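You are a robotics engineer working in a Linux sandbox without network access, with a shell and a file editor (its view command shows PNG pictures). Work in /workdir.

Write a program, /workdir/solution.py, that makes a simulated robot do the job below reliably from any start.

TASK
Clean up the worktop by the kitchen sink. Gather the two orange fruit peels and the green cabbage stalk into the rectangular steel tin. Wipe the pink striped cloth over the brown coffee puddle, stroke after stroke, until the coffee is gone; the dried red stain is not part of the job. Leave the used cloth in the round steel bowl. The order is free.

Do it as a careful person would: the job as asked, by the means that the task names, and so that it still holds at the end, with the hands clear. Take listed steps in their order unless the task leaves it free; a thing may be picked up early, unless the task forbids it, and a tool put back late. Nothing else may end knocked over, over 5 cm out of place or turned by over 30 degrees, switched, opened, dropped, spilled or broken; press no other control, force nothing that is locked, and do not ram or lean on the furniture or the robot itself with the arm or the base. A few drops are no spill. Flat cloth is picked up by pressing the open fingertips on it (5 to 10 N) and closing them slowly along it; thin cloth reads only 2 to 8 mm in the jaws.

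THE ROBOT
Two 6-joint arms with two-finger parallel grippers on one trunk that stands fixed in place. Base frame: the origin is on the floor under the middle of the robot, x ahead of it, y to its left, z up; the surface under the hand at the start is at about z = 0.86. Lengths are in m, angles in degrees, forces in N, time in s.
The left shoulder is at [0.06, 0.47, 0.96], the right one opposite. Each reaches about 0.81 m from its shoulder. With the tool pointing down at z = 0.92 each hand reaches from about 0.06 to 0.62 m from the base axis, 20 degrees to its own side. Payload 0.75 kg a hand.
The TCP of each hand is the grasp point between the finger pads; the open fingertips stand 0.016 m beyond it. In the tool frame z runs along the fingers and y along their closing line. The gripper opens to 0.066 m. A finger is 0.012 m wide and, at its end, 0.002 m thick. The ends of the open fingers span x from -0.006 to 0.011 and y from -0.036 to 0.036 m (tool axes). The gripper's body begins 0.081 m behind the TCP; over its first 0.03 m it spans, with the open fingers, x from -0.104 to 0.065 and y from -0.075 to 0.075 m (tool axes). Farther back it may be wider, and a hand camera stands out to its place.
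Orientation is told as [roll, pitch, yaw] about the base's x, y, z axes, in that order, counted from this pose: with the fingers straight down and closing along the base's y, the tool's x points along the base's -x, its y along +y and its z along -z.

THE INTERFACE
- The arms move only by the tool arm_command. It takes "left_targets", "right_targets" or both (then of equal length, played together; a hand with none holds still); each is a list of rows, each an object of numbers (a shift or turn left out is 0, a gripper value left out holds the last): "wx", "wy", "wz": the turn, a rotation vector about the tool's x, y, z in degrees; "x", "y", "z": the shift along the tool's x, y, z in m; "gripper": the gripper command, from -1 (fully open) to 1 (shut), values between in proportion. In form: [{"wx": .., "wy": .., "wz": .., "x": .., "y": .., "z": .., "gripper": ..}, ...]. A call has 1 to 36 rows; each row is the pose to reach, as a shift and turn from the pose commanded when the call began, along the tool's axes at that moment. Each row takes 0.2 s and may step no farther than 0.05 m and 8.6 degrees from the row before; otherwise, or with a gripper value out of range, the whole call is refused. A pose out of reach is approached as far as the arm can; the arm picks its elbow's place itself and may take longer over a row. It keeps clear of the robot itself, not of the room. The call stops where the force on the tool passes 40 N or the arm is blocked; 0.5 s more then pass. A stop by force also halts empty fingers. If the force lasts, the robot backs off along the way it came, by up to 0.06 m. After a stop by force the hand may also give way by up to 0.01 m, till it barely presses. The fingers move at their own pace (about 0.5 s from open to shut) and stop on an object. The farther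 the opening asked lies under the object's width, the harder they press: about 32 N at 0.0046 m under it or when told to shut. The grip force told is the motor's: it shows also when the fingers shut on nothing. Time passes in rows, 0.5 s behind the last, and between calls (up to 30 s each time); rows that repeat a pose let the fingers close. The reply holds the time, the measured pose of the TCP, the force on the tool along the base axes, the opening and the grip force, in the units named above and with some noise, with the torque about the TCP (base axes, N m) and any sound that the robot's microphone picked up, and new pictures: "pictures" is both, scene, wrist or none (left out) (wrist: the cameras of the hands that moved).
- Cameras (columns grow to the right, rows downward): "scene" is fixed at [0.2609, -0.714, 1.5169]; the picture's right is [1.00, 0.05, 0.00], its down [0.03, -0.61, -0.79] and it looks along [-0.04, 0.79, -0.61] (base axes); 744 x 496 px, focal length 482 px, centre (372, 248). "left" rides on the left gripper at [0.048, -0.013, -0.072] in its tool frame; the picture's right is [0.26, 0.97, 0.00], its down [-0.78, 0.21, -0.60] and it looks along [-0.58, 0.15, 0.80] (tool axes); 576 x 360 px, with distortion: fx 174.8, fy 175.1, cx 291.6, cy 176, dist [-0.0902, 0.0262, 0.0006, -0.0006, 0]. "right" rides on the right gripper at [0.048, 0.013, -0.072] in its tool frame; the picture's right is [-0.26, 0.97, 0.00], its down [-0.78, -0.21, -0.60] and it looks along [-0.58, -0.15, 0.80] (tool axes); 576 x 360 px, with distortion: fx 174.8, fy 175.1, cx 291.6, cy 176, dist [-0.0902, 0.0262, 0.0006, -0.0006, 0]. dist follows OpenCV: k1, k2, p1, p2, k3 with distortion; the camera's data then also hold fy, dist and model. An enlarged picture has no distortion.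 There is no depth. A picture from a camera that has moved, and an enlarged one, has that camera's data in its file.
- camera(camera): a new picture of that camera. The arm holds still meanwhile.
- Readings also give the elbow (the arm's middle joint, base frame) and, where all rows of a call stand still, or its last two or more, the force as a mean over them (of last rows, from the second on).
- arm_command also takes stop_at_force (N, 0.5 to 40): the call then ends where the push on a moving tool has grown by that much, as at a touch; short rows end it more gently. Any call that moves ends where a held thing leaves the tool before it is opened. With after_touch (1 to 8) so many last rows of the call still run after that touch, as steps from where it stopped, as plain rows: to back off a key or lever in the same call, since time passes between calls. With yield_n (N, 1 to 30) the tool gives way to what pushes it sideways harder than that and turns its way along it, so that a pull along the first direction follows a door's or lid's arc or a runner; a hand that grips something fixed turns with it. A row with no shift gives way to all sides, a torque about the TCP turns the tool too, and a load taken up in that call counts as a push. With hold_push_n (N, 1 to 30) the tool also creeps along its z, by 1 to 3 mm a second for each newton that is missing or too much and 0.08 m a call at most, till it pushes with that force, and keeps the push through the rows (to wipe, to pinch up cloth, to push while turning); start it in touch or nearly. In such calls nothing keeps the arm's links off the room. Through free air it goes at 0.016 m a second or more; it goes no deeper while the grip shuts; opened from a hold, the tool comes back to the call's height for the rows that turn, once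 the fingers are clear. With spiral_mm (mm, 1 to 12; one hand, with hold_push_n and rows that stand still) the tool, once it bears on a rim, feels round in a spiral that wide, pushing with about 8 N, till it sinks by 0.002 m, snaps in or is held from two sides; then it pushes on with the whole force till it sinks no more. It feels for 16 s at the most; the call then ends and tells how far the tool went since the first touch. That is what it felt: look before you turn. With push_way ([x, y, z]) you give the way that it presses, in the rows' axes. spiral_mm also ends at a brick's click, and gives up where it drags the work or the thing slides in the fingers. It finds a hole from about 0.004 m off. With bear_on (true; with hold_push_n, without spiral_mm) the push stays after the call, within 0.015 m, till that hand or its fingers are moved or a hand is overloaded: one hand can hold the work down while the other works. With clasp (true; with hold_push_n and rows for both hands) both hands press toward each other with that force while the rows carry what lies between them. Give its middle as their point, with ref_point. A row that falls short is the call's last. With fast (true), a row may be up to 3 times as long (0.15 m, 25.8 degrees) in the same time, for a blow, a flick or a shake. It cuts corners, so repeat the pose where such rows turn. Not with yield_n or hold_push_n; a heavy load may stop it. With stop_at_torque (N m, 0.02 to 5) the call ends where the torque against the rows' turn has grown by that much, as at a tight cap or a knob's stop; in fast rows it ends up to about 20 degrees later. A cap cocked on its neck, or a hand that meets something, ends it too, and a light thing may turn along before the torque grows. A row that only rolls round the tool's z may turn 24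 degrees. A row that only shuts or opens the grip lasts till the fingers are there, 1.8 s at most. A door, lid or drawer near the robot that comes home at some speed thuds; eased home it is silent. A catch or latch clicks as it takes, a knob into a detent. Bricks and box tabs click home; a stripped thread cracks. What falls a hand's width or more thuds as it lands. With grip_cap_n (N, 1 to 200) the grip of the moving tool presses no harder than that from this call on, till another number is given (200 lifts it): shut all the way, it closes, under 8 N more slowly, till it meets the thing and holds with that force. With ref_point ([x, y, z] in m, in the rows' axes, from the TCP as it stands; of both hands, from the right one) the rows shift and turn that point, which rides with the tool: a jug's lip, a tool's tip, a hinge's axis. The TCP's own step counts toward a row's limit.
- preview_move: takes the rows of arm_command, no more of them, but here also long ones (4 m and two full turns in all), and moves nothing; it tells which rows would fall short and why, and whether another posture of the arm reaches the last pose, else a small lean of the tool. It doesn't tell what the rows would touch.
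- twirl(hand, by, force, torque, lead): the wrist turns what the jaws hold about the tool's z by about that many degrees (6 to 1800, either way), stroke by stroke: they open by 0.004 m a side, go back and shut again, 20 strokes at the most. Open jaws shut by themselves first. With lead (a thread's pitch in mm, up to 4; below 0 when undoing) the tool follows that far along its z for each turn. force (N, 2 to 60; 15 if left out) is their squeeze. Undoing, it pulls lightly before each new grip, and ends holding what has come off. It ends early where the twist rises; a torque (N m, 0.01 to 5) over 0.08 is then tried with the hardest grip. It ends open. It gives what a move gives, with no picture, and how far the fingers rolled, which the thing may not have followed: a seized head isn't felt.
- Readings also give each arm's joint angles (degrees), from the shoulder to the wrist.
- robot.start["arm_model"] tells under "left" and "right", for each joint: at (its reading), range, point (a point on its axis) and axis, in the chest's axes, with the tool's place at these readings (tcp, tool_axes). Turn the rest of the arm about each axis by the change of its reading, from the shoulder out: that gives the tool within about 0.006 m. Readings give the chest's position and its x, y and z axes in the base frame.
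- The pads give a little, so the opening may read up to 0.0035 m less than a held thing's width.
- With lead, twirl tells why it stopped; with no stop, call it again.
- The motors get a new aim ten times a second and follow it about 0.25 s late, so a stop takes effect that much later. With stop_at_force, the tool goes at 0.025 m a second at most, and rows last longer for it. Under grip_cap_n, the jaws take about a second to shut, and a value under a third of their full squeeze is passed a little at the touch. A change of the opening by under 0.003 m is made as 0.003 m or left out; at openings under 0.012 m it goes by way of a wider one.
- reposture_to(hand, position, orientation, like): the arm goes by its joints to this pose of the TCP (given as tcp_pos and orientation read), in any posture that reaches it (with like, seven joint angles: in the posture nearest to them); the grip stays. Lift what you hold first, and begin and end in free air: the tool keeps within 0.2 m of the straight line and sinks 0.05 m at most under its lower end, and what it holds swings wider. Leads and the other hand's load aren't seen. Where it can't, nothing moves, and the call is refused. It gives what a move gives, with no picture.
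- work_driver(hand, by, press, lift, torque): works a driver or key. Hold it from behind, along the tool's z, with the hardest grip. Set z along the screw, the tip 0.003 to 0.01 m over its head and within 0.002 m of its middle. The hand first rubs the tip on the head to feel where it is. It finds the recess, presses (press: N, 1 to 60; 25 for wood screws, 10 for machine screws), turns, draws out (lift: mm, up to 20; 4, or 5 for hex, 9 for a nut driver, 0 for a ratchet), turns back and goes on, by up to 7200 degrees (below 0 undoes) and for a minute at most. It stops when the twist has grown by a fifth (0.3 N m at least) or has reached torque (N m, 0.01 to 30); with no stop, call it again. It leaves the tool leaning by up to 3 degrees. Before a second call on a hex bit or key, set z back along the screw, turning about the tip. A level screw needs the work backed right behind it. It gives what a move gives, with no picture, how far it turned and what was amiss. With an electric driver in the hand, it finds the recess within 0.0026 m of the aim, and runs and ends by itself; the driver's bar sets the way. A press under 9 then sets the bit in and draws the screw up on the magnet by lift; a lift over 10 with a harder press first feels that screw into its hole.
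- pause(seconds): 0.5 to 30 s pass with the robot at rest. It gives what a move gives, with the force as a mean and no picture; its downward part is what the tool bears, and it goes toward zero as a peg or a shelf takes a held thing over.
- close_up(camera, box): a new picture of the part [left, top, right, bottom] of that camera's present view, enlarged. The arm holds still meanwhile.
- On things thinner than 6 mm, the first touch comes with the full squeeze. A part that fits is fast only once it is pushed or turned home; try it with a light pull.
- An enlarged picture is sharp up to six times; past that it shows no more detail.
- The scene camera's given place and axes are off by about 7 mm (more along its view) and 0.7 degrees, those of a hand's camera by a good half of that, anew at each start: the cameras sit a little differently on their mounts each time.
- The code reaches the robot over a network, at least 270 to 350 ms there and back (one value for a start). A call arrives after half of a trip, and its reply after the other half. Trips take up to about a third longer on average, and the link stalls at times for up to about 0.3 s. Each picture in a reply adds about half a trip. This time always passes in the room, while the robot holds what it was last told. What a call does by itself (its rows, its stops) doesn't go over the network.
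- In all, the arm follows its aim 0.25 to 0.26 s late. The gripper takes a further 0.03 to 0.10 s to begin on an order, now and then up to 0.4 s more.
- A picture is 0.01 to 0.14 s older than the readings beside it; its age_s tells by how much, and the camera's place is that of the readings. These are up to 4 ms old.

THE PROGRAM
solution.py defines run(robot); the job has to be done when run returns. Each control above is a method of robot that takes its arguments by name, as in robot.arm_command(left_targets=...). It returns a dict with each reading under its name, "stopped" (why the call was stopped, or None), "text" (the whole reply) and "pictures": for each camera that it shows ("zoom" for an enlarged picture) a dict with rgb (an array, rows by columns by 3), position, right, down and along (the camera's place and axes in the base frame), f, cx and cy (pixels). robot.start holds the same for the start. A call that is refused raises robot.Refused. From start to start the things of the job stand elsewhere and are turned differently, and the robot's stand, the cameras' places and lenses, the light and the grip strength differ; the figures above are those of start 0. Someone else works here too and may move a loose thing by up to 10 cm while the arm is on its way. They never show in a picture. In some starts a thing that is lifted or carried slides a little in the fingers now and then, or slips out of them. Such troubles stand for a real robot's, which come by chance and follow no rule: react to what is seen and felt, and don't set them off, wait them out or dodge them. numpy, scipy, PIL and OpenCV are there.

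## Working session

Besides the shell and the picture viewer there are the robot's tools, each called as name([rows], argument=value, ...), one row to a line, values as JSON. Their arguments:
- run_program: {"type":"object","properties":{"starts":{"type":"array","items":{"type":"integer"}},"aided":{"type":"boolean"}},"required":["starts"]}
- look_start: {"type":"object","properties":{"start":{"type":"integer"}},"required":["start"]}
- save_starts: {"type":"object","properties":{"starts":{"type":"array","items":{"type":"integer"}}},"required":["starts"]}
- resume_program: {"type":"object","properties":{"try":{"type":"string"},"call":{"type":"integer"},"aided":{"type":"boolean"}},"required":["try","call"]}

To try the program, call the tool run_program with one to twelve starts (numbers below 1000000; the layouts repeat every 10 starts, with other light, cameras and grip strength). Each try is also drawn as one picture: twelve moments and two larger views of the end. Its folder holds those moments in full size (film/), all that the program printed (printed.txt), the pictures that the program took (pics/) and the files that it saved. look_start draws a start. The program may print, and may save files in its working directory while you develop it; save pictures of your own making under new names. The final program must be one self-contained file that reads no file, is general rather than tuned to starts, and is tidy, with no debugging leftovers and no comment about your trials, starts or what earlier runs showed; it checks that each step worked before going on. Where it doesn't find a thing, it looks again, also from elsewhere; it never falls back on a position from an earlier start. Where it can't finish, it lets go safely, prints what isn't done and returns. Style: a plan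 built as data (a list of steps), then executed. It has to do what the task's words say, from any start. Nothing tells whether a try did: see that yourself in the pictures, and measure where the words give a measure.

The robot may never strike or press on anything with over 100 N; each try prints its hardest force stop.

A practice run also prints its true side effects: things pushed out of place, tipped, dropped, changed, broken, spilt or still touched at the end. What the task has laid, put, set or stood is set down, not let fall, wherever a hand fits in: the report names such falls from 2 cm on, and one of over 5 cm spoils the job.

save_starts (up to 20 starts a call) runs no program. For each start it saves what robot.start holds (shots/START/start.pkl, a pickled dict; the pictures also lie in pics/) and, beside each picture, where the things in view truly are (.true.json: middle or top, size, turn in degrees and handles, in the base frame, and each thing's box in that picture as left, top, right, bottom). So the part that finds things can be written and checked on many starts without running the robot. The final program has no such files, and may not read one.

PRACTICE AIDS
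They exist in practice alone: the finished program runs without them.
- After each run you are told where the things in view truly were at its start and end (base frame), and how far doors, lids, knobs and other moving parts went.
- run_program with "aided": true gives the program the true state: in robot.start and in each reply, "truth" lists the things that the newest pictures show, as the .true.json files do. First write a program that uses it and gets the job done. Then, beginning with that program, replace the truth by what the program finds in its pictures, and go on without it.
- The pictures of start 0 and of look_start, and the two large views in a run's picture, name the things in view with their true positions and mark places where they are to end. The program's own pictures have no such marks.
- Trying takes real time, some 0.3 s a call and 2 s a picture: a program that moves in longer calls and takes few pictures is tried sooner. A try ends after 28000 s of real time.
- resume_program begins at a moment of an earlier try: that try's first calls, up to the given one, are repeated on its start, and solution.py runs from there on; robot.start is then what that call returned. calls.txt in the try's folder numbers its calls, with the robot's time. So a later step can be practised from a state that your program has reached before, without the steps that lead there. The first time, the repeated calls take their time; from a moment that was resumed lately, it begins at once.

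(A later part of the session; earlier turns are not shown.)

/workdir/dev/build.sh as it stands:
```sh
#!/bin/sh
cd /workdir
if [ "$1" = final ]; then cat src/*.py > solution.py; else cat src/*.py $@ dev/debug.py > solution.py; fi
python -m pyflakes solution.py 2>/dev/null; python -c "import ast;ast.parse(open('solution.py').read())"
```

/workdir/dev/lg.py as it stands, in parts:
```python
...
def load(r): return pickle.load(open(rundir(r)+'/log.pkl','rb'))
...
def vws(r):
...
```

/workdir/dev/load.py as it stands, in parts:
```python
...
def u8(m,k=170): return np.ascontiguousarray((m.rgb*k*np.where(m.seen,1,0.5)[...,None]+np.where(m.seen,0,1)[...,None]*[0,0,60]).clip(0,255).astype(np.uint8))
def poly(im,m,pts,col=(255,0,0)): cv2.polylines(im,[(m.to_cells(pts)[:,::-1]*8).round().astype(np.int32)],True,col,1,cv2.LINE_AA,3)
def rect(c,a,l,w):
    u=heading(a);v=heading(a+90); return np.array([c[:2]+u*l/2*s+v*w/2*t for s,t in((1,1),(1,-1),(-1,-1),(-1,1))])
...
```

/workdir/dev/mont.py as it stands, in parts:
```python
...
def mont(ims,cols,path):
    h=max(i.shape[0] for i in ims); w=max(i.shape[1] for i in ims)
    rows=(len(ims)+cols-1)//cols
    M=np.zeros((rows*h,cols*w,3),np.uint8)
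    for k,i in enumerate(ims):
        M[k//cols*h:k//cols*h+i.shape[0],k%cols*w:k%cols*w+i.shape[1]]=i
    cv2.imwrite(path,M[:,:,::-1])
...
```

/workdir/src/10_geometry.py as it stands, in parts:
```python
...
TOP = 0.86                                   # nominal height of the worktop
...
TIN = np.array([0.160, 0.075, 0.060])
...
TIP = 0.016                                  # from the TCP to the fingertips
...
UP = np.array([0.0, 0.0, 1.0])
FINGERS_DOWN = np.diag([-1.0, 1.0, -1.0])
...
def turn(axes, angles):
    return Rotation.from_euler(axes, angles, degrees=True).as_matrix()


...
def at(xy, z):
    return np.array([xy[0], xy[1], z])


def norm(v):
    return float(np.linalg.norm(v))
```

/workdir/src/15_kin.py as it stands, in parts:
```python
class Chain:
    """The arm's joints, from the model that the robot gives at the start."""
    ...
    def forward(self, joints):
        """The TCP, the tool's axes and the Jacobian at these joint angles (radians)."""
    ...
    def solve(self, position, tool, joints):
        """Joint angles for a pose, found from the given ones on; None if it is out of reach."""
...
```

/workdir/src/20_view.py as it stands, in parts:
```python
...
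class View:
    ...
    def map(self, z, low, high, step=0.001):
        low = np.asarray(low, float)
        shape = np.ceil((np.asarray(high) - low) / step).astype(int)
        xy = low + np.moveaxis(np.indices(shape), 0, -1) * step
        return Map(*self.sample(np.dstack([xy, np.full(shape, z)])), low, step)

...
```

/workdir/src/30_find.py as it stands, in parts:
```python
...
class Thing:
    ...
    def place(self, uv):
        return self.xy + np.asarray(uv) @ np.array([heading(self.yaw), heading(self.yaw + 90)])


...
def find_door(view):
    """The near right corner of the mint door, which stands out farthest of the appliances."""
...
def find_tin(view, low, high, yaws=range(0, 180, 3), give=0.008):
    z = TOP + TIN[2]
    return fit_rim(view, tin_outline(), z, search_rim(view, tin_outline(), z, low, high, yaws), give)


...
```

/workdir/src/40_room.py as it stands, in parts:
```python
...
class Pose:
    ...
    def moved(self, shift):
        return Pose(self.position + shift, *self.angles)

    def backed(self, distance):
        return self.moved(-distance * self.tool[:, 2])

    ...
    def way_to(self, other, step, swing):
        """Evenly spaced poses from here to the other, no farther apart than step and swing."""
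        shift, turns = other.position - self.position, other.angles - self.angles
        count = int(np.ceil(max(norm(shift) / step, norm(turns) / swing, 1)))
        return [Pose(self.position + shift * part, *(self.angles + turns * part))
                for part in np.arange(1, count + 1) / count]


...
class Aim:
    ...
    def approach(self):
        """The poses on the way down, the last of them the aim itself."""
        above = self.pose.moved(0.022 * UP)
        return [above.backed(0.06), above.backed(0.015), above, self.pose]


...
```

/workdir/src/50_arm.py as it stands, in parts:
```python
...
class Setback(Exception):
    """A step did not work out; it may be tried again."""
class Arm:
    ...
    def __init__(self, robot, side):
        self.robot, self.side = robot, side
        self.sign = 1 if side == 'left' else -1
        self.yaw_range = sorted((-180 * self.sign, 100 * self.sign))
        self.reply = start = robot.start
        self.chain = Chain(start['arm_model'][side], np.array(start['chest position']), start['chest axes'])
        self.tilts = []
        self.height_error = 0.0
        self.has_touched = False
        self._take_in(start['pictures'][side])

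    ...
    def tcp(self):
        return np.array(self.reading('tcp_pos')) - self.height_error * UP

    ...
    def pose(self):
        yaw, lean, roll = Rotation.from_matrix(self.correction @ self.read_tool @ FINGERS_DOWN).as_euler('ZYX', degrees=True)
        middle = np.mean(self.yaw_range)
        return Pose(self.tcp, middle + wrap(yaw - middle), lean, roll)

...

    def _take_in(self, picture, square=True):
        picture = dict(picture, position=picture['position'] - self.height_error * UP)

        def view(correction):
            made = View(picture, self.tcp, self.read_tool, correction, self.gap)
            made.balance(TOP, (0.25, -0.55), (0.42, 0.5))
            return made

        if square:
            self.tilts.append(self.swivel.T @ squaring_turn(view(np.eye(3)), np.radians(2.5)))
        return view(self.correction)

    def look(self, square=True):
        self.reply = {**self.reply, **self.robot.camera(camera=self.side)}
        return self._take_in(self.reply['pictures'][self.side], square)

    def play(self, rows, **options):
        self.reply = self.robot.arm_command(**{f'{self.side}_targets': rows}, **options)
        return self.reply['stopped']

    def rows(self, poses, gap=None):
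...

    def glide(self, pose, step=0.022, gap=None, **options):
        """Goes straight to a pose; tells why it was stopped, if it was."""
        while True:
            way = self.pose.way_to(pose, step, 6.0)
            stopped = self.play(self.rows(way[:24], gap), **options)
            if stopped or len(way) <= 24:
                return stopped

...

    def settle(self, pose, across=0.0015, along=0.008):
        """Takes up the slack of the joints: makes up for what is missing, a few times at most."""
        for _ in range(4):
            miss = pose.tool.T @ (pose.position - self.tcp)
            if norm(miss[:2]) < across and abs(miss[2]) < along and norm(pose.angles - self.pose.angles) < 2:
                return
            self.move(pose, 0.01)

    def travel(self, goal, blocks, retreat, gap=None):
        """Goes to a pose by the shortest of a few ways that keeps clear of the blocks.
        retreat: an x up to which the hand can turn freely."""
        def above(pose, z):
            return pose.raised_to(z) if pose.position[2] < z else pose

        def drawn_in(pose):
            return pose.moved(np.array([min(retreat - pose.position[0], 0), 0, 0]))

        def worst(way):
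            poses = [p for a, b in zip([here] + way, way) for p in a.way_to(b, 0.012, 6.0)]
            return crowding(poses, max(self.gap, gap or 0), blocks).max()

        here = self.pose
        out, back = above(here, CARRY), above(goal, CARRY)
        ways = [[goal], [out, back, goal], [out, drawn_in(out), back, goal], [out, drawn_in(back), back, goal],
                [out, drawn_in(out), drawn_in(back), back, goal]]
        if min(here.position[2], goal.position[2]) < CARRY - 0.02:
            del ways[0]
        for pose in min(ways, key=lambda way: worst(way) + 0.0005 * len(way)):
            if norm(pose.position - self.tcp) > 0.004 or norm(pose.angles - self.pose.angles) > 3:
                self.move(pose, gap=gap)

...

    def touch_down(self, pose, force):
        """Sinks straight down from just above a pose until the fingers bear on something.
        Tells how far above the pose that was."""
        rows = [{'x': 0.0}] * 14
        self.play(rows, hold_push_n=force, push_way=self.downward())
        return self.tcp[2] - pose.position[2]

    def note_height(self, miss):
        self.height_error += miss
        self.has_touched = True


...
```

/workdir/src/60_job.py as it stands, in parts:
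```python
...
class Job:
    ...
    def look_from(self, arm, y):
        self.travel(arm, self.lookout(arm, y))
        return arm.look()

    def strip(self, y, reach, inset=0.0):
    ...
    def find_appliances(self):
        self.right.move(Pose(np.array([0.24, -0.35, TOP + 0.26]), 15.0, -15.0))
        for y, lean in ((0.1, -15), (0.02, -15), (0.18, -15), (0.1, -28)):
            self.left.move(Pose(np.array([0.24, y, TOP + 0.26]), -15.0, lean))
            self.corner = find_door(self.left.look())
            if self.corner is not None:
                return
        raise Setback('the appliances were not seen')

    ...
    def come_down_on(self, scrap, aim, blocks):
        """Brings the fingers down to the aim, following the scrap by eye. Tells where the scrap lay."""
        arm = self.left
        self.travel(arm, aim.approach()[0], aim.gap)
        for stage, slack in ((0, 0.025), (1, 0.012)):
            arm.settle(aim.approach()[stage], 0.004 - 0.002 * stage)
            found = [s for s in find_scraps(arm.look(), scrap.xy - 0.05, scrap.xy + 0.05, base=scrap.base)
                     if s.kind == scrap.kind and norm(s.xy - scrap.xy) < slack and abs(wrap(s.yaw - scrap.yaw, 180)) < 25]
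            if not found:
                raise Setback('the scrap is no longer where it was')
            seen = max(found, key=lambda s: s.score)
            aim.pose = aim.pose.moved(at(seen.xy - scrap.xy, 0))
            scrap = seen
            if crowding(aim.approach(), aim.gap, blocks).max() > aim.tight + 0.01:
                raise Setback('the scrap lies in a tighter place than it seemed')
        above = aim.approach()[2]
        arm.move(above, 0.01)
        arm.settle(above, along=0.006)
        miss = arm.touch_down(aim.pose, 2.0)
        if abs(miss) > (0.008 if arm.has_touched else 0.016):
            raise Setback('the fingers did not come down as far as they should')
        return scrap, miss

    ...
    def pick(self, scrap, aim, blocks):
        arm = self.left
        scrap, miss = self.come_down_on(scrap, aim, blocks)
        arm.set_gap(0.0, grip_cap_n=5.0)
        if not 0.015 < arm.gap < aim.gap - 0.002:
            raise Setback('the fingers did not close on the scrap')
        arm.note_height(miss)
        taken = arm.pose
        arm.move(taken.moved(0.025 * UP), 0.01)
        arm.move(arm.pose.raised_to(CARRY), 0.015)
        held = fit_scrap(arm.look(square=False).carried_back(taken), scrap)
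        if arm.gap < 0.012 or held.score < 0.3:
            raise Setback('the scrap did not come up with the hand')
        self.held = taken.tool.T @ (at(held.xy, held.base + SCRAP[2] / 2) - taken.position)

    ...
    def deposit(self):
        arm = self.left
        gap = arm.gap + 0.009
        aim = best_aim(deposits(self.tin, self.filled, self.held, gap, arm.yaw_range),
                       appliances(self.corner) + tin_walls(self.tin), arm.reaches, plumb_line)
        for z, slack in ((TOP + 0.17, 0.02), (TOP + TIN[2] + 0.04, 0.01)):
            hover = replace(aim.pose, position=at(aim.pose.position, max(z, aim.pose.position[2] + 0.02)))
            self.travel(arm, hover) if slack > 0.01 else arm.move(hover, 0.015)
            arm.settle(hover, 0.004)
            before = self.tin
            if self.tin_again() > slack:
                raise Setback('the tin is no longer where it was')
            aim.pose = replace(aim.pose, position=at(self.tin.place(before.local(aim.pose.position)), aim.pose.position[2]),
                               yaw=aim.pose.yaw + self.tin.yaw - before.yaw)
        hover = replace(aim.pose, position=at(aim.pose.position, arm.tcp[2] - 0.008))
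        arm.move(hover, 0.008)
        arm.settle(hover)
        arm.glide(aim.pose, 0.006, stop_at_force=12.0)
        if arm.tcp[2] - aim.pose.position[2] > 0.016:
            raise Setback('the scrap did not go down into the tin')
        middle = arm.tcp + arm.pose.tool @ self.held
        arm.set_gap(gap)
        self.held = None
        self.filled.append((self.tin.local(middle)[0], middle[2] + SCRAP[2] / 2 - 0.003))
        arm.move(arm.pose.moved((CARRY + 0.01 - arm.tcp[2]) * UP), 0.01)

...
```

View /workdir/dev/z.png

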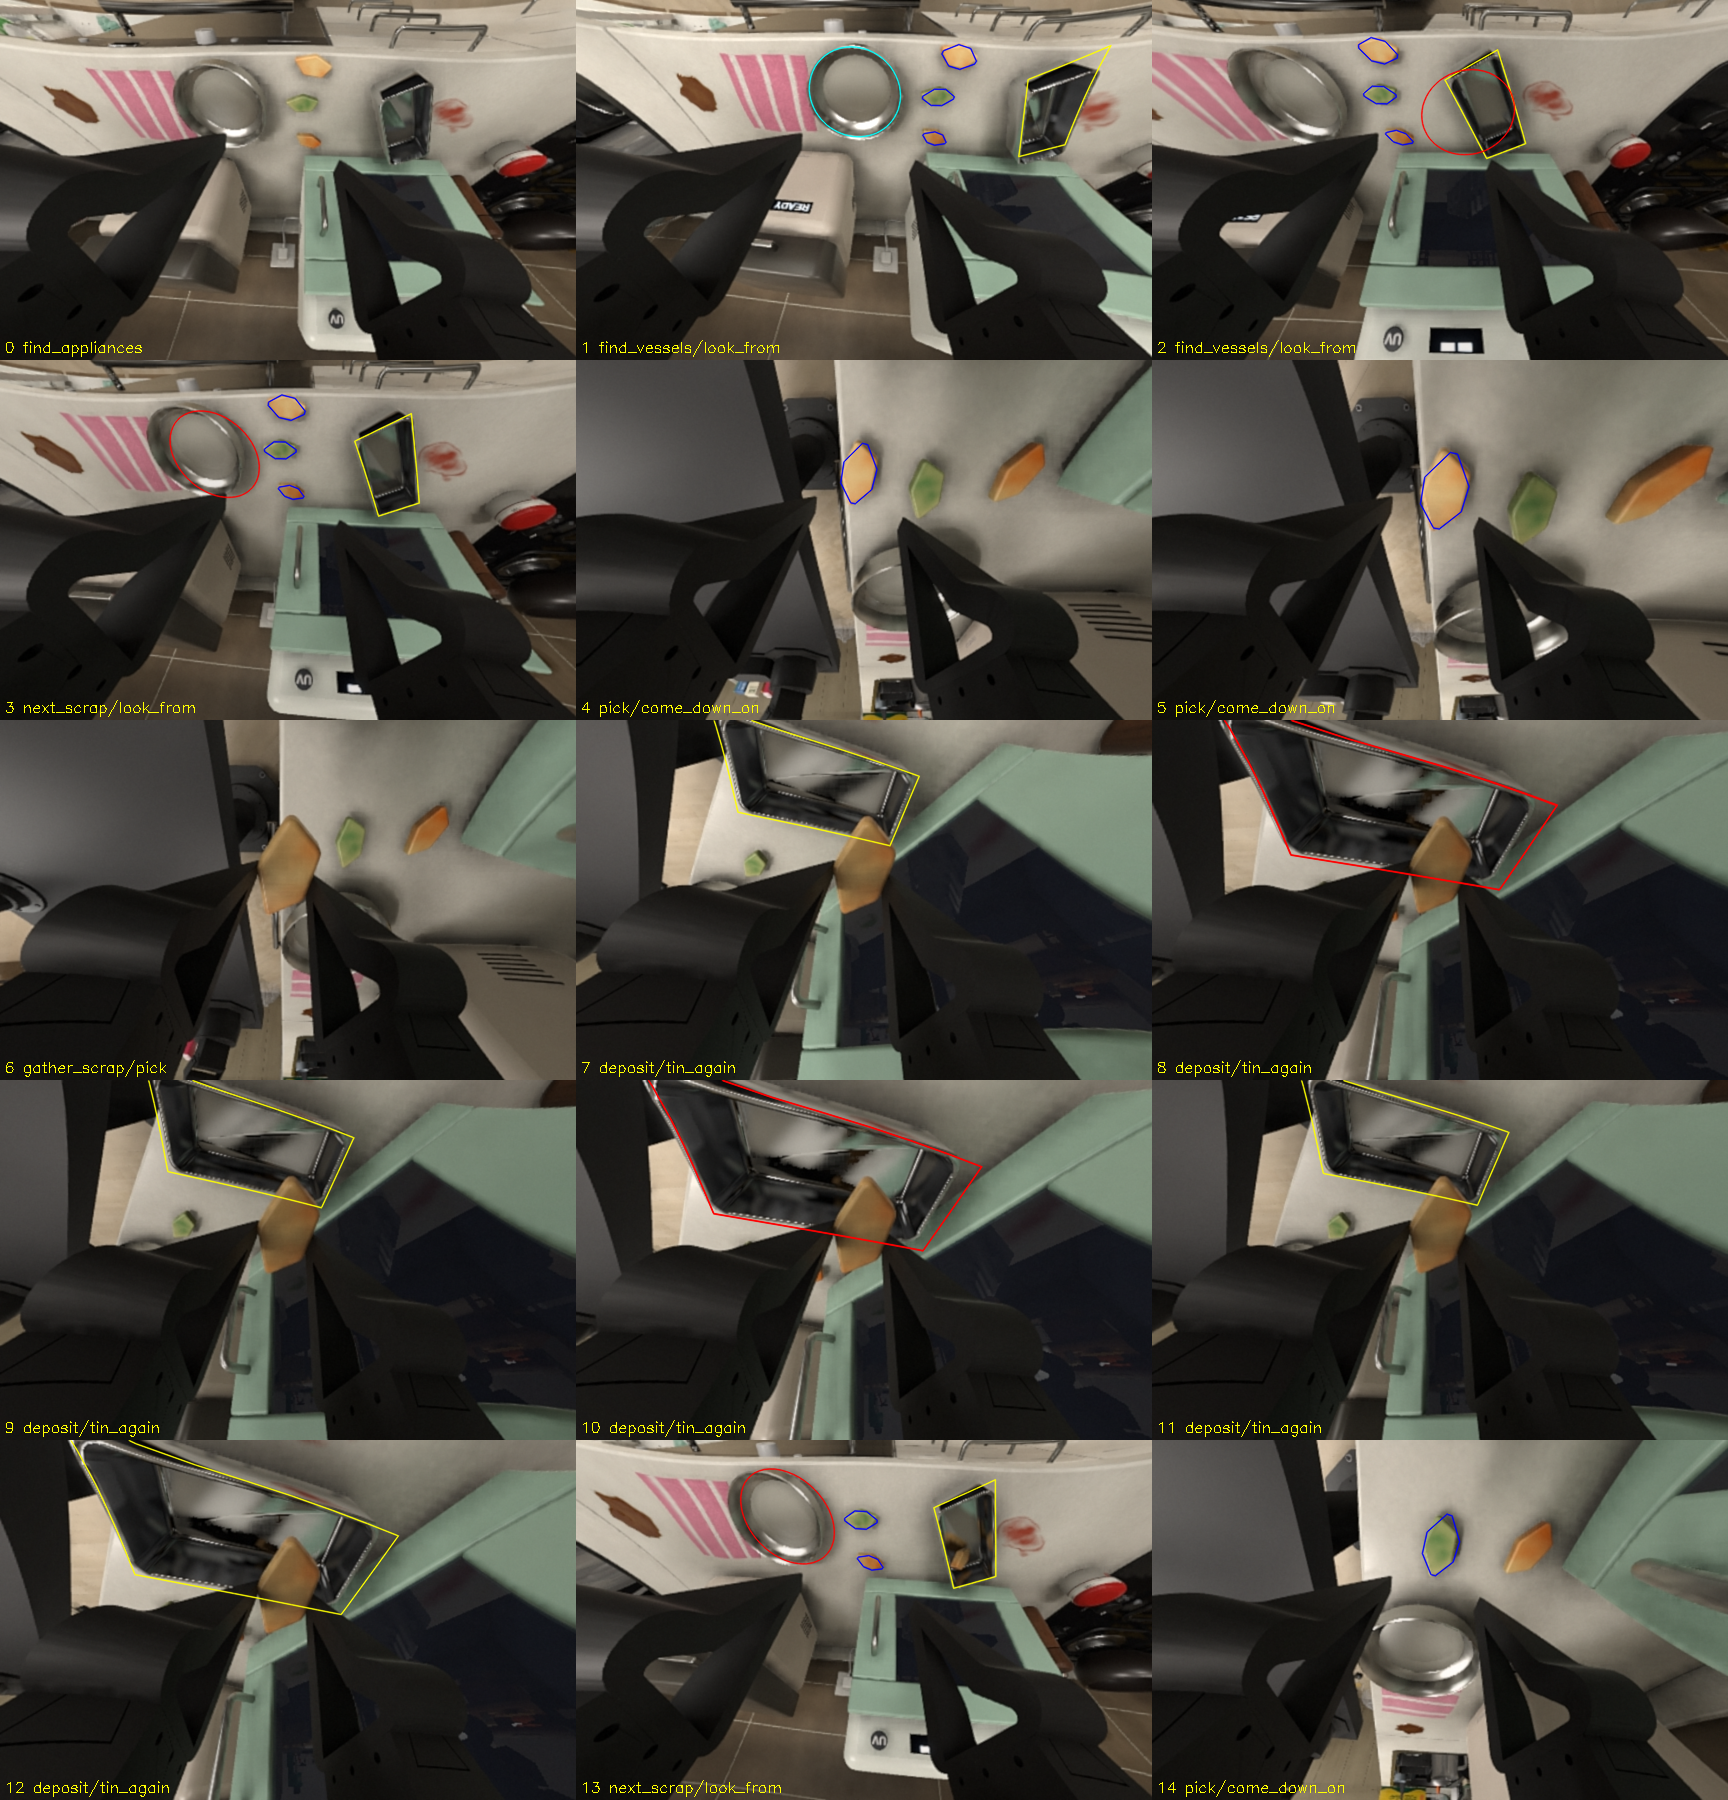

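```bash
cd /workdir && cat > dev/fric.py <<'EOF'
import sys; sys.path.insert(0,'/workdir/dev')
from lg import *
def track(r,h='left'):
    L=load(r); s=L[0][3]
    ch=Chain(s['arm_model'][h],np.array(s['chest position']),s['chest axes'])
    def rd(o): return np.array(o[h+'_tcp_pos']),turn('xyz',o[h+'_orientation'])@FINGERS_DOWN,np.radians(o[h+'_joint angles'])[ch.used]
    P,R,q=rd(s); k=0; out=[]
    for e in L[1:]:
        if e[0]=='note': continue
        k+=1; n,st,kw,o=e
        if h+'_targets' not in kw: continue
        row=kw[h+'_targets'][-1]
        P=P+R@[row.get(a,0) for a in 'xyz']; R=R@Rotation.from_rotvec([row.get('w'+a,0) for a in 'xyz'],degrees=True).as_matrix()
        p,Rm,q1=rd(o); qc=ch.solve(P,R,q1); qm=ch.solve(p,Rm,q1)
        J=ch.forward(qm)[2]; tau=J.T@np.r_[o[h+'_contact_force'],o[h+'_torque']]
        out.append((k,st.split('/')[-3],np.degrees(qm-q),np.degrees(qc-qm),tau,'hold_push_n' in kw or bool(o['stopped']))); q=qm
    return out
if __name__=='__main__':
    def F(v,f='%5.1f'): return ' '.join(f%x for x in v)
    for k,st,dq,e,tau,x in track(sys.argv[1])[:int(sys.argv[2])]: print('%3d'%k,'dq',F(dq),'| e',F(e,'%5.2f'),'| tau',F(tau,'%5.2f'),'*'*x)
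EOF
python dev/fric.py 4 32; python - <<'EOF'
import pickle
L=pickle.load(open('/workdir/runs/007_start4/log.pkl','rb'))
c=[e for e in L if e[0] not in('note','start')]
for k in (17,42): print(c[k-1][3]['text'][:700]); print('--')
print(c[2][3]['text'][:300])
EOF
```

```text
  2 dq   8.5  -2.8   3.4  -8.4  -8.9  -3.8 | e  0.06 -1.64  0.73 -0.20 -0.67 -0.51 | tau  0.52 -0.59 -5.57 -0.04 -3.89  0.04 
  4 dq  -0.1  28.7 -47.9   2.0  17.7  -2.7 | e -0.18  0.73 -0.69  0.14  0.29 -0.36 | tau -0.44  3.23  5.17 -0.07  5.10  0.06 
  6 dq -16.4 -44.1  67.3   2.7 -21.6 -13.7 | e -0.13 -1.00  0.31  0.03  0.04 -0.23 | tau  0.41 -0.24 -4.98  0.00 -3.22  0.04 
  8 dq  -0.2  -0.1   0.2   0.1  -0.0  -0.1 | e  0.03 -0.91  0.13 -0.04  0.06 -0.18 | tau  0.52 -0.01 -4.38  0.09 -2.97  0.03 
  9 dq   7.9   8.5 -11.9  -1.0   0.7   7.5 | e  0.23  1.00 -0.77 -0.26  0.16  0.49 | tau -0.31  1.49  5.16  0.18  2.83  0.02 
 11 dq  -2.4  11.6   9.0   9.2 -11.1 -89.6 | e  0.30  0.74  0.32 -0.39 -0.20 -0.06 | tau -0.43 -2.28 -2.13  0.09 -0.17  0.08 
 12 dq   0.2   0.8   4.9  -0.3  -5.3  -1.1 | e  0.23  0.91  0.32 -0.19 -0.34  0.14 | tau -0.42 -2.51 -2.37 -0.22 -0.14 -0.05 
 14 dq   1.2   2.6   5.7   0.1  -8.2   0.4 | e  0.14  0.63  0.64 -0.00 -0.52  0.43 | tau -0.37 -2.47 -2.48 -0.15 -0.31 -0.05 
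 16 dq   0.0   0.9   1.6   0.2  -2.5   0.4 | e  0.07  0.72  0.51 -0.08 -0.57  0.29 | tau -0.13 -2.40 -1.89  0.01  0.04 -0.04 
 17 dq   0.0   1.1   1.0   0.1  -2.0   0.0 | e  0.06 -0.35 -0.46 -0.17  1.48  0.26 | tau  0.03 -2.52 -2.60  0.19 -0.38  0.06 *
 18 dq   0.1   0.1   0.4  -0.1  -0.5   0.1 | e -0.03 -0.40 -0.82 -0.10  1.96  0.17 | tau  0.11 -2.21 -1.89 -0.02 -0.30 -0.02 
 19 dq  -0.0  -0.0  -1.4  -0.0   3.9   0.1 | e -0.02 -2.37 -1.74 -0.22  2.36  0.42 | tau  0.40  3.43  1.84  0.07 -0.56  0.01 
 20 dq  -0.2  -5.3 -13.3  -0.3  18.6   1.5 | e  0.20 -1.73 -2.48 -0.29  2.47  0.39 | tau  0.14  3.23  1.82  0.07 -0.66 -0.03 
 22 dq -32.8 -16.9  12.1   1.8  -6.8   9.5 | e  0.37 -1.33 -1.95 -0.90  1.85  1.04 | tau  0.05 -0.08 -5.08  0.32 -3.13 -0.04 
 23 dq   0.1  -1.2   2.2  -0.8  -3.1   0.5 | e  0.88 -1.42 -1.69 -1.25  1.66  1.45 | tau -0.47 -0.23 -4.98  0.09 -3.00  0.00 
 25 dq   2.0   0.7  11.0  -0.4 -13.9   0.9 | e  0.33  0.17 -1.34 -0.73  1.91  0.62 | tau -0.43 -2.27 -2.59 -0.01 -0.34  0.01 
 26 dq  -0.1   1.9   0.2   0.6  -0.1  -1.0 | e  0.08  0.21 -1.58 -0.66  2.43  0.63 | tau  0.04 -1.81 -1.71  0.12 -0.44  0.02 
 28 dq  -0.0   0.1  -2.8  -0.2   4.8   0.1 | e  0.15 -1.12 -2.52 -0.66  2.62  0.98 | tau  0.22  2.84  3.09 -0.03  0.36 -0.00 
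 29 dq  -0.4  -2.0  -8.4  -0.1   9.4   1.3 | e  0.35 -1.46 -2.66 -0.61  2.35  0.76 | tau  0.01  3.19  2.25 -0.04 -0.40  0.02 
 31 dq   0.1   0.1   9.6   0.8 -12.6  -2.0 | e  0.12  0.12 -1.15 -0.65  1.55  0.40 | tau  0.50 -2.09 -2.00  0.26 -0.02 -0.02 
 32 dq  -0.2   1.9   1.4   0.3  -1.4  -0.6 | e  0.14  0.22 -1.47 -0.89  2.12  0.54 | tau  0.36 -2.11 -2.16  0.28 -0.15  0.06 
 34 dq  -0.0   0.2  -2.8  -0.2   4.4   0.3 | e  0.20 -1.20 -2.42 -0.96  2.58  0.80 | tau  0.47  2.33  3.01  0.12  0.55 -0.00 
 35 dq  -0.2  -2.2  -8.4  -0.4   9.9   1.2 | e  0.52 -1.32 -2.80 -1.02  2.21  1.16 | tau  0.70  3.13  2.30  0.31 -0.34 -0.03 
 37 dq  -0.1   0.0   9.8   0.2 -13.0  -0.0 | e  0.32 -0.05 -1.02 -0.91  1.58  0.81 | tau  0.12 -1.83 -1.98  0.17 -0.15 -0.00 
 38 dq  -0.1   1.5   1.8   0.4  -1.2  -0.9 | e  0.36  0.19 -1.39 -1.05  2.13  1.19 | tau  0.16 -1.91 -1.52  0.11  0.13 -0.03 
 40 dq  -0.9   2.2  -0.0   0.3  -0.5  -2.3 | e  0.28 -0.01 -2.01 -0.90  1.88  0.72 | tau  0.64  0.71  4.26 -0.00  2.73 -0.01 
 41 dq   0.0   0.0  -0.4   0.0  -0.5  -0.6 | e  0.23 -0.17 -2.22 -0.78  2.05  0.80 | tau  0.54  1.19  4.78 -0.14  2.87 -0.05 
 42 dq  -0.0   5.2   5.5   1.4 -11.5  -2.2 | e  0.11 -0.00 -0.36 -0.93  0.76  1.15 | tau  0.15  1.08  1.17 -0.21 -0.04 -0.10 *
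 43 dq  -0.0   0.0  -0.1   0.0   0.7   0.4 | e  0.11 -0.03 -0.30 -0.95  0.07  0.79 | tau  0.15  0.80  0.64 -0.15 -0.14 -0.09 
 44 dq  -0.2  -6.1 -11.6  -1.4  19.0   2.7 | e  0.52 -1.01 -0.82 -1.00  0.18  0.81 | tau -0.38  3.13  2.16 -0.30 -0.43 -0.02 
 45 dq   0.1  -0.1  -0.2  -0.2   0.1   0.1 | e  0.41 -0.94 -0.66 -0.81  0.06  0.70 | tau -0.57  2.65  1.46 -0.29 -0.33  0.01 
 46 dq  35.1   2.9 -28.6 -12.9  23.9  82.8 | e  0.27  0.79 -0.48 -0.35  0.07  0.52 | tau -0.29  1.92  5.80  0.29  3.17 -0.01 
time: 28.5
left_tcp_pos: [0.2609, 0.1161, 0.8859]
left_orientation: [-2.9, -2.9, -99.2]
left_contact_force: [1.7, -3.3, 6.4]
left_mean force: [1.19, -1.56, 6.34]
left_torque: [0.29, 0.21, 0.03]
left_finger_gap: 0.05
left_grasp_force: 0.1
left_joint angles: [58.4, 16.7, 0.0, 102.2, 4.6, 61.0, -43.2]
left_elbow: [0.1352, 0.3481, 1.2301]
right_tcp_pos: [0.2391, -0.3509, 1.1192]
right_orientation: [1.1, -13.7, 14.1]
right_contact_force: [2.8, 3.2, 1.4]
right_mean force: [3.09, 2.89, 1.96]
right_torque: [-0.04, 0.05, -0.04]
right_finger_gap: 0.066
right_grasp_force: 0.1
right_joint angles: [37.7, -34.6, 0.0, 110.6, -4.4, 91.0, 22.8]
right_elbow: [-0.036, -0.5438, 1.2411]
left joints allow a turn 
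--
time: 65.0
left_tcp_pos: [0.3867, 0.2919, 0.905]
left_orientation: [1.5, -13.3, -57.9]
left_contact_force: [-1.3, 0.3, -3.9]
left_torque: [-0.02, -0.48, -0.02]
left_finger_gap: 0.0293
left_grasp_force: 4.2
left_joint angles: [25.5, 2.9, 0.0, 118.7, 8.0, 46.7, -37.1]
left_elbow: [0.1269, 0.4379, 1.2571]
right_tcp_pos: [0.2385, -0.3512, 1.1201]
right_orientation: [1.2, -14.0, 14.1]
right_contact_force: [1.9, 1.3, 3.3]
right_torque: [-0.1, 0.16, -0.02]
right_finger_gap: 0.066
right_grasp_force: 0.1
right_joint angles: [37.7, -34.9, 0.0, 110.7, -4.4, 90.9, 22.8]
right_elbow: [-0.0371, -0.5449, 1.2402]
left joints allow a turn about the tool's z of: [130.0, -210.0]
chest position: [0.0, 0.0, 0.96
--
taken
```

```bash
cd /workdir && python - <<'EOF'
import sys; sys.path.insert(0,'dev')
from lg import *
V=vws(4)
for i,v in enumerate(V): print(i,None if v.d['tilt'] is None else np.degrees(v.d['tilt']).round(1),v.d['angles'].round(),end=' ;')
print()
ims=[]
for i in (7,8,12):
    v=V[i]; e0=v.eye.copy()
    for dz in (0,0.005,0.01,0.015,0.02):
        v.eye=e0+dz*UP
        t=find_tin(v,np.array([.33,.267]),np.array([.37,.307]),np.arange(20,40,3),0.0)
        print(i,dz,t.xy.round(4),round(t.yaw,1),round(t.score,2))
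        if dz in(0.01,) :
            m=v.map(TOP+0.06,t.xy-0.11,t.xy+0.11,0.0004); im=u8(m,220); poly(im,m,rect(t.xy,t.yaw,0.157,0.072)); ims.append(im)
mont(ims,3,'dev/z.png')
EOF
```

```text
0 [ 4.7  0.3 -3. ] [-15. -15.   1.] ;1 [ 4.   0.2 -1.6] [-15. -13.  -1.] ;2 [ 4.4  0.3 -3.1] [-15. -10.   2.] ;3 [ 4.9  0.  -2.9] [-15. -13.  -1.] ;4 [-0.2  2.7 -4.6] [-103.    0.    0.] ;5 [-0.2  1.6 -4.8] [-103.    0.   -0.] ;6 None [-102.    2.   -2.] ;7 [ 4.8 -0.3 -3.8] [-60. -10.   5.] ;8 [ 4.8 -0.2 -4.5] [-61. -10.   5.] ;9 [ 4.9 -0.5 -3.9] [-60.  -9.   5.] ;10 [ 4.9 -0.3 -4.5] [-62. -10.   5.] ;11 [ 5.  -0.5 -3.9] [-61.  -9.   5.] ;12 [ 4.6 -0.7 -4.9] [-61. -10.   5.] ;13 [ 4.6  0.3 -2.8] [-15. -16.  -2.] ;14 [ 4.5 -0.4 -4.1] [-92.  -0.   0.] ;15 [ 4.8 -0.3 -4.7] [-92.  -0.   0.] ;16 [ 4.6  0.2 -3. ] [-15. -13.  -0.] ;17 [ 4.8 -0.5 -4.1] [-93.   0.   0.] ;18 [ 3.7 -0.7 -3.9] [-93.  -0.   0.] ;19 [ 4.6  0.2 -2.9] [-15. -13.  -1.] ;20 [ 4.9 -0.6 -4. ] [-93.  -1.   0.] ;21 [ 4.8 -0.4 -4.6] [-92.  -0.   0.] ;22 None [-92.   2.  -2.] ;23 [ 4.5  0.2 -2.8] [-15. -13.  -0.] ;24 [ 3.4 -1.3 -3.9] [82. 20. -0.] ;25 [ 4.  -1.1 -4.6] [81. 20.  0.] ;26 [ 4.4  0.2 -3. ] [-15. -13.  -1.] ;27 [ 3.8 -0.8 -4.3] [81. 20. -0.] ;28 [ 3.6 -1.  -4.5] [81. 20.  0.] ;
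7 0 [0.3426 0.2847] 29.8 0.38
7 0.005 [0.3456 0.282 ] 29.5 0.51
7 0.01 [0.3449 0.279 ] 30.2 0.57
7 0.015 [0.3462 0.2777] 29.9 0.58
7 0.02 [0.3443 0.2747] 29.5 0.45
8 0 [0.353  0.2875] 30.0 0.29
8 0.005 [0.3473 0.2823] 31.3 0.34
8 0.01 [0.3464 0.2807] 31.3 0.43
8 0.015 [0.3477 0.2808] 27.0 0.33
8 0.02 [0.3411 0.2761] 30.6 0.33
12 0 [0.3527 0.2886] 28.7 0.3
12 0.005 [0.348  0.2835] 30.0 0.34
12 0.01 [0.3469 0.2817] 29.9 0.43
12 0.015 [0.348  0.2811] 26.9 0.34
12 0.02 [0.3423 0.2766] 29.9 0.34
```

View /workdir/dev/z.png

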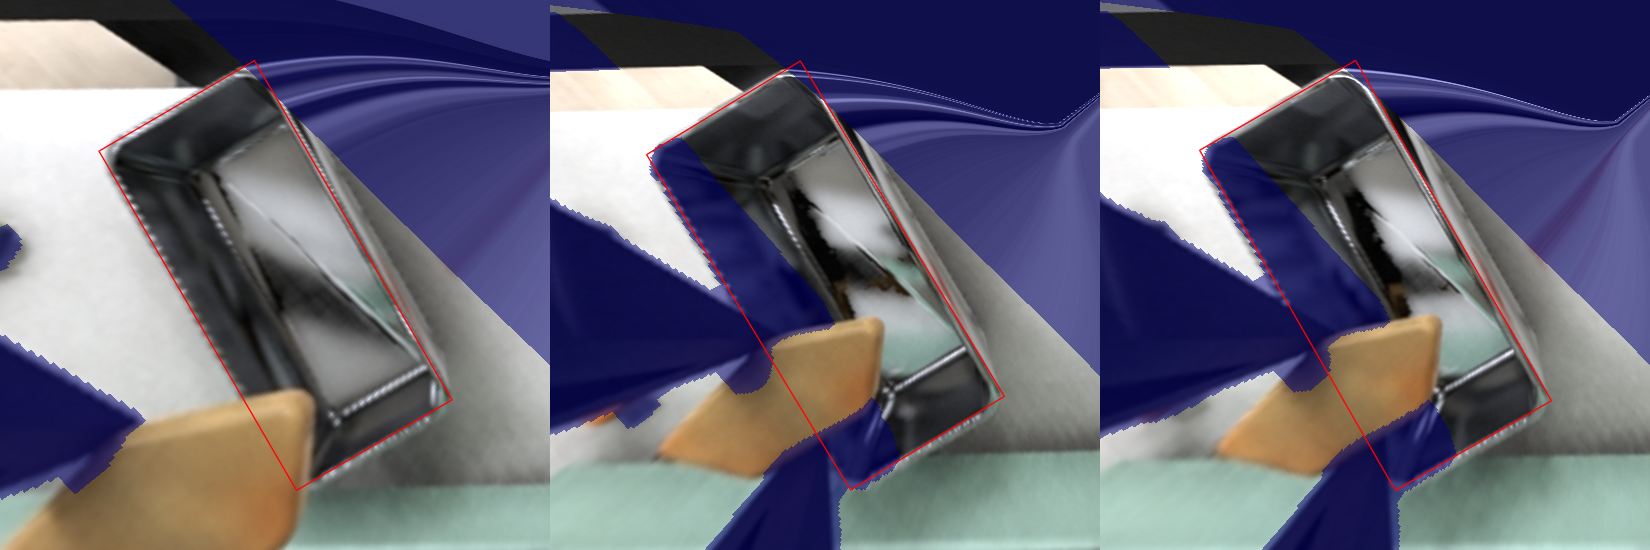

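```bash
cd /workdir && python - <<'EOF'
p='src/50_arm.py'; s=open(p).read()
old=s[s.index("    def settle("):s.index("    def travel(")]
new='''    def settle(self, pose, slack=0.002):
        """Makes up for a sideways miss. The joints lag the way they last moved, so each
        correction is a small hop, which ends going down like the move that is to follow."""
        for _ in range(3):
            if norm((pose.position - self.tcp)[:2]) < slack and norm(pose.angles - self.pose.angles) < 2.5:
                return
            top = pose.moved(HOP * UP)
            stopped = self.play(self.rows(self.pose.way_to(top, 0.01, 6.0) + [top] + top.way_to(pose, 0.008, 6.0)))
            if stopped:
                raise Setback(f'the {self.side} hand was stopped: {stopped}')

'''
s=s.replace(old,new)
old=s[s.index("    def touch_down("):s.index("    def note_height")]
new='''    def sink(self, pose, force):
        """Sinks toward a pose until it bears on something; tells whether it does.
        Friction can feel like a touch, so a stop counts only if a second one follows in the same place."""
        level = None
        for _ in range(4):
            if not self.glide(pose, 0.004, stop_at_force=force):
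                return False
            if level is not None and level - self.tcp[2] < 0.002:
                break
            level = self.tcp[2]
        return True

'''
s=s.replace(old,new)
s=s.replace("def _take_in(self, picture, square=True)","def _take_in(self, picture, square)").replace("def look(self, square=True):",'def look(self, square=False):\n        """A new view. square: it shows enough of the kitchen to correct the turn by."""').replace("self._take_in(start['pictures'][side])","self._take_in(start['pictures'][side], True)")
open(p,'w').write(s)
p='src/10_geometry.py'; s=open(p).read()
s=s.replace("CARRY =","HOP = 0.02\nCARRY =")
open(p,'w').write(s)
p='src/40_room.py'; s=open(p).read()
s=s.replace('''        above = self.pose.moved(0.022 * UP)
        return [above.backed(0.06), above.backed(0.015), above, self.pose]''','''        near, far = self.pose.moved(0.024 * UP), self.pose.moved((0.024 + HOP) * UP)
        return [far.backed(0.045), far, near, self.pose]''')
open(p,'w').write(s)
p='src/60_job.py'; s=open(p).read()
s=s.replace("return arm.look()\n","return arm.look(square=True)\n").replace("find_door(self.left.look())","find_door(self.left.look(square=True))").replace("arm.look(square=False)","arm.look()")
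old=s[s.index("        self.travel(arm, aim.approach()[0], aim.gap)"):s.index("            found = [s for s")]
new='''        self.travel(arm, aim.approach()[0], aim.gap)
        for slack in (0.025, 0.012):
'''
s=s.replace(old,new)
old=s[s.index("        above = aim.approach()[2]"):s.index("        if abs(miss) >")]
new='''            if slack > 0.02:
                arm.follow(aim.approach()[1:3], 0.01)
        arm.settle(aim.approach()[2])
        arm.sink(aim.pose.moved(-0.02 * UP), 5.0)
        miss = arm.tcp[2] - aim.pose.position[2]
'''
s=s.replace(old,new)
old=s[s.index("        for z, slack in ((TOP + 0.17"):s.index("            before = self.tin")]
new='''        low = max(TOP + TIN[2] + TIP + 0.024, aim.pose.position[2] + 0.02)
        self.travel(arm, aim.pose.at_height(TOP + 0.17))
        for slack in (0.02, 0.01):
'''
s=s.replace(old,new)
old=s[s.index("        hover = replace(aim.pose, position=at(aim.pose.position, arm.tcp[2] - 0.008))"):s.index("        if arm.tcp[2] - aim.pose.position[2] > 0.016")]
new='''            if slack > 0.015:
                arm.move(aim.pose.at_height(low), 0.012)
        arm.settle(aim.pose.at_height(low))
        arm.sink(aim.pose, 8.0)
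'''
s=s.replace(old,new)
open(p,'w').write(s)
p='src/40_room.py'; s=open(p).read()
s=s.replace("    def backed(self","""    def at_height(self, z):
        return Pose(at(self.position, z), *self.angles)

    def backed(self""")
open(p,'w').write(s)
p='src/50_arm.py'; s=open(p).read()
old=s[s.index("    def glide("):s.index("    def settle(")]
new='''    def glide(self, pose, step, gap=None, **options):
        """Goes straight to a pose, step by step; tells why it was stopped, if it was."""
        while True:
            way = self.pose.way_to(pose, step, 6.0)
            stopped = self.play(self.rows(way[:24], gap), **options)
            if stopped or len(way) <= 24:
                return stopped

    def _unhindered(self, stopped):
        if stopped:
            raise Setback(f'the {self.side} hand was stopped: {stopped}')

    def move(self, pose, step=0.022, gap=None):
        self._unhindered(self.glide(pose, step, gap))

    def follow(self, poses, step):
        """Goes through a few nearby poses in one move."""
        way = [pose for a, b in zip([self.pose] + poses, poses) for pose in a.way_to(b, step, 6.0)]
        self._unhindered(self.play(self.rows(way)))

'''
s=s.replace(old,new)
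old=s[s.index("            stopped = self.play(self.rows(self.pose.way_to(top"):s.index("    def travel(")]
s=s.replace(old,"            self.follow([top, top, pose], 0.009)\n\n")
open(p,'w').write(s)
EOF
sed -i 's/def _take_in(self, picture, square=True)/def _take_in(self, picture, square)/' dev/debug.py
dev/build.sh
```

```text
(no output)
```

run_program(starts=[4], aided=true)

```text
start 4: the program ran to its end; ended at 211 s after 106 calls; force stops 0; side effects: none; picture: runs/008_start4/film.png
truly, at the start (base frame, m): fruit peel middle [0.27, 0.118, 0.867], turned -103.0 degrees; steel loaf tin middle [0.351, 0.287, 0.89], turned 119.0 degrees; cabbage stalk middle [0.334, 0.104, 0.867], turned -90.0 degrees; fruit peel middle [0.42, 0.122, 0.867], turned -114.0 degrees; dish cloth middle [0.353, -0.203, 0.861], its own corners [[0.279, -0.123, 0.861], [0.274, -0.272, 0.862], [0.424, -0.28, 0.861], [0.428, -0.13, 0.862]], 100% lying open; scrap bowl middle [0.337, -0.038, 0.88], turned 179.0 degrees; UV steriliser start button middle [0.473, 0.16, 1.175], slid to -0.0 (shut 0.0, open 0.002); food waste dryer start button middle [0.468, -0.23, 1.03], slid to -0.0 (shut 0.0, open 0.002); steriliser door middle [0.466, 0.276, 1.009], turned to 0.0 degrees (shut 0.0, open 100.0); food waste dryer lid middle [0.598, -0.17, 1.124], turned to -0.0 degrees (shut 0.0, open 95.0); food waste dryer middle [0.6, -0.17, 0.97], turned -90.0 degrees; dishwasher program dial middle [0.256, -0.098, 0.737], turned to 0.0 degrees (shut 0.0, open 240.0); UV steriliser middle [0.615, 0.28, 1.035], turned -90.0 degrees
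truly, at the end (base frame, m): fruit peel middle [0.318, 0.267, 0.871], turned -69.0 degrees; steel loaf tin middle [0.35, 0.286, 0.89], turned 118.0 degrees; cabbage stalk middle [0.373, 0.296, 0.871], turned -64.0 degrees; fruit peel middle [0.42, 0.122, 0.867], turned -114.0 degrees; dish cloth middle [0.353, -0.203, 0.861], its own corners [[0.279, -0.123, 0.861], [0.274, -0.272, 0.862], [0.424, -0.28, 0.861], [0.428, -0.13, 0.862]], 100% lying open; scrap bowl middle [0.337, -0.038, 0.88], turned 179.0 degrees; steriliser door middle [0.466, 0.277, 1.009], turned to 0.0 degrees (shut 0.0, open 100.0); UV steriliser start button middle [0.473, 0.161, 1.175], slid to -0.0 (shut 0.0, open 0.002); food waste dryer start button middle [0.468, -0.23, 1.03], slid to -0.0 (shut 0.0, open 0.002); UV steriliser middle [0.615, 0.28, 1.035], turned -90.0 degrees; food waste dryer middle [0.6, -0.17, 0.97], turned -90.0 degrees; dishwasher program dial middle [0.256, -0.098, 0.737], turned to 0.0 degrees (shut 0.0, open 240.0); cutlery drawer middle [0.461, 0.361, 0.718], slid to 0.0 (shut 0.0, open 0.39); food waste dryer lid middle [0.598, -0.17, 1.124], turned to -0.0 degrees (shut 0.0, open 95.0)
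truly, parts that move: UV steriliser start button slides from 0 (shut) to 2 (open) mm: -0 at the start, -0 to -0 on the way, -0 at the end; food waste dryer start button slides from 0 (shut) to 2 (open) mm: -0 at the start, -0 to -0 on the way, -0 at the end; steriliser door turns from 0 (shut) to 100 (open) degrees: 0 at the start, 0 to 0 on the way, 0 at the end; food waste dryer lid turns from 0 (shut) to 95 (open) degrees: -0 at the start, -0 to -0 on the way, -0 at the end; dishwasher program dial turns from 0 (shut) to 240 (open) degrees: 0 at the start, 0 to 0 on the way, 0 at the end; dishwasher start button slides from 0 (shut) to 2 (open) mm: -0 at the start, -0 to -0 on the way, -0 at the end; dial turns from 0 (shut) to 355 (open) degrees: 0 at the start, 0 to 0 on the way, 0 at the end; cutlery drawer slides from 0 (shut) to 390 (open) mm: 0 at the start, 0 to 0 on the way, 0 at the end
gather the third scrap: the fingers did not come down as far as they should
gather the third scrap: the fingers did not come down as far as they should
gather the third scrap: the fingers did not come down as far as they should
gather the third scrap: the fingers did not come down as far as they should
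gather the third scrap: the fingers did not come down as far as they should
Not done: gather the third scrap
cpu 12 s
```

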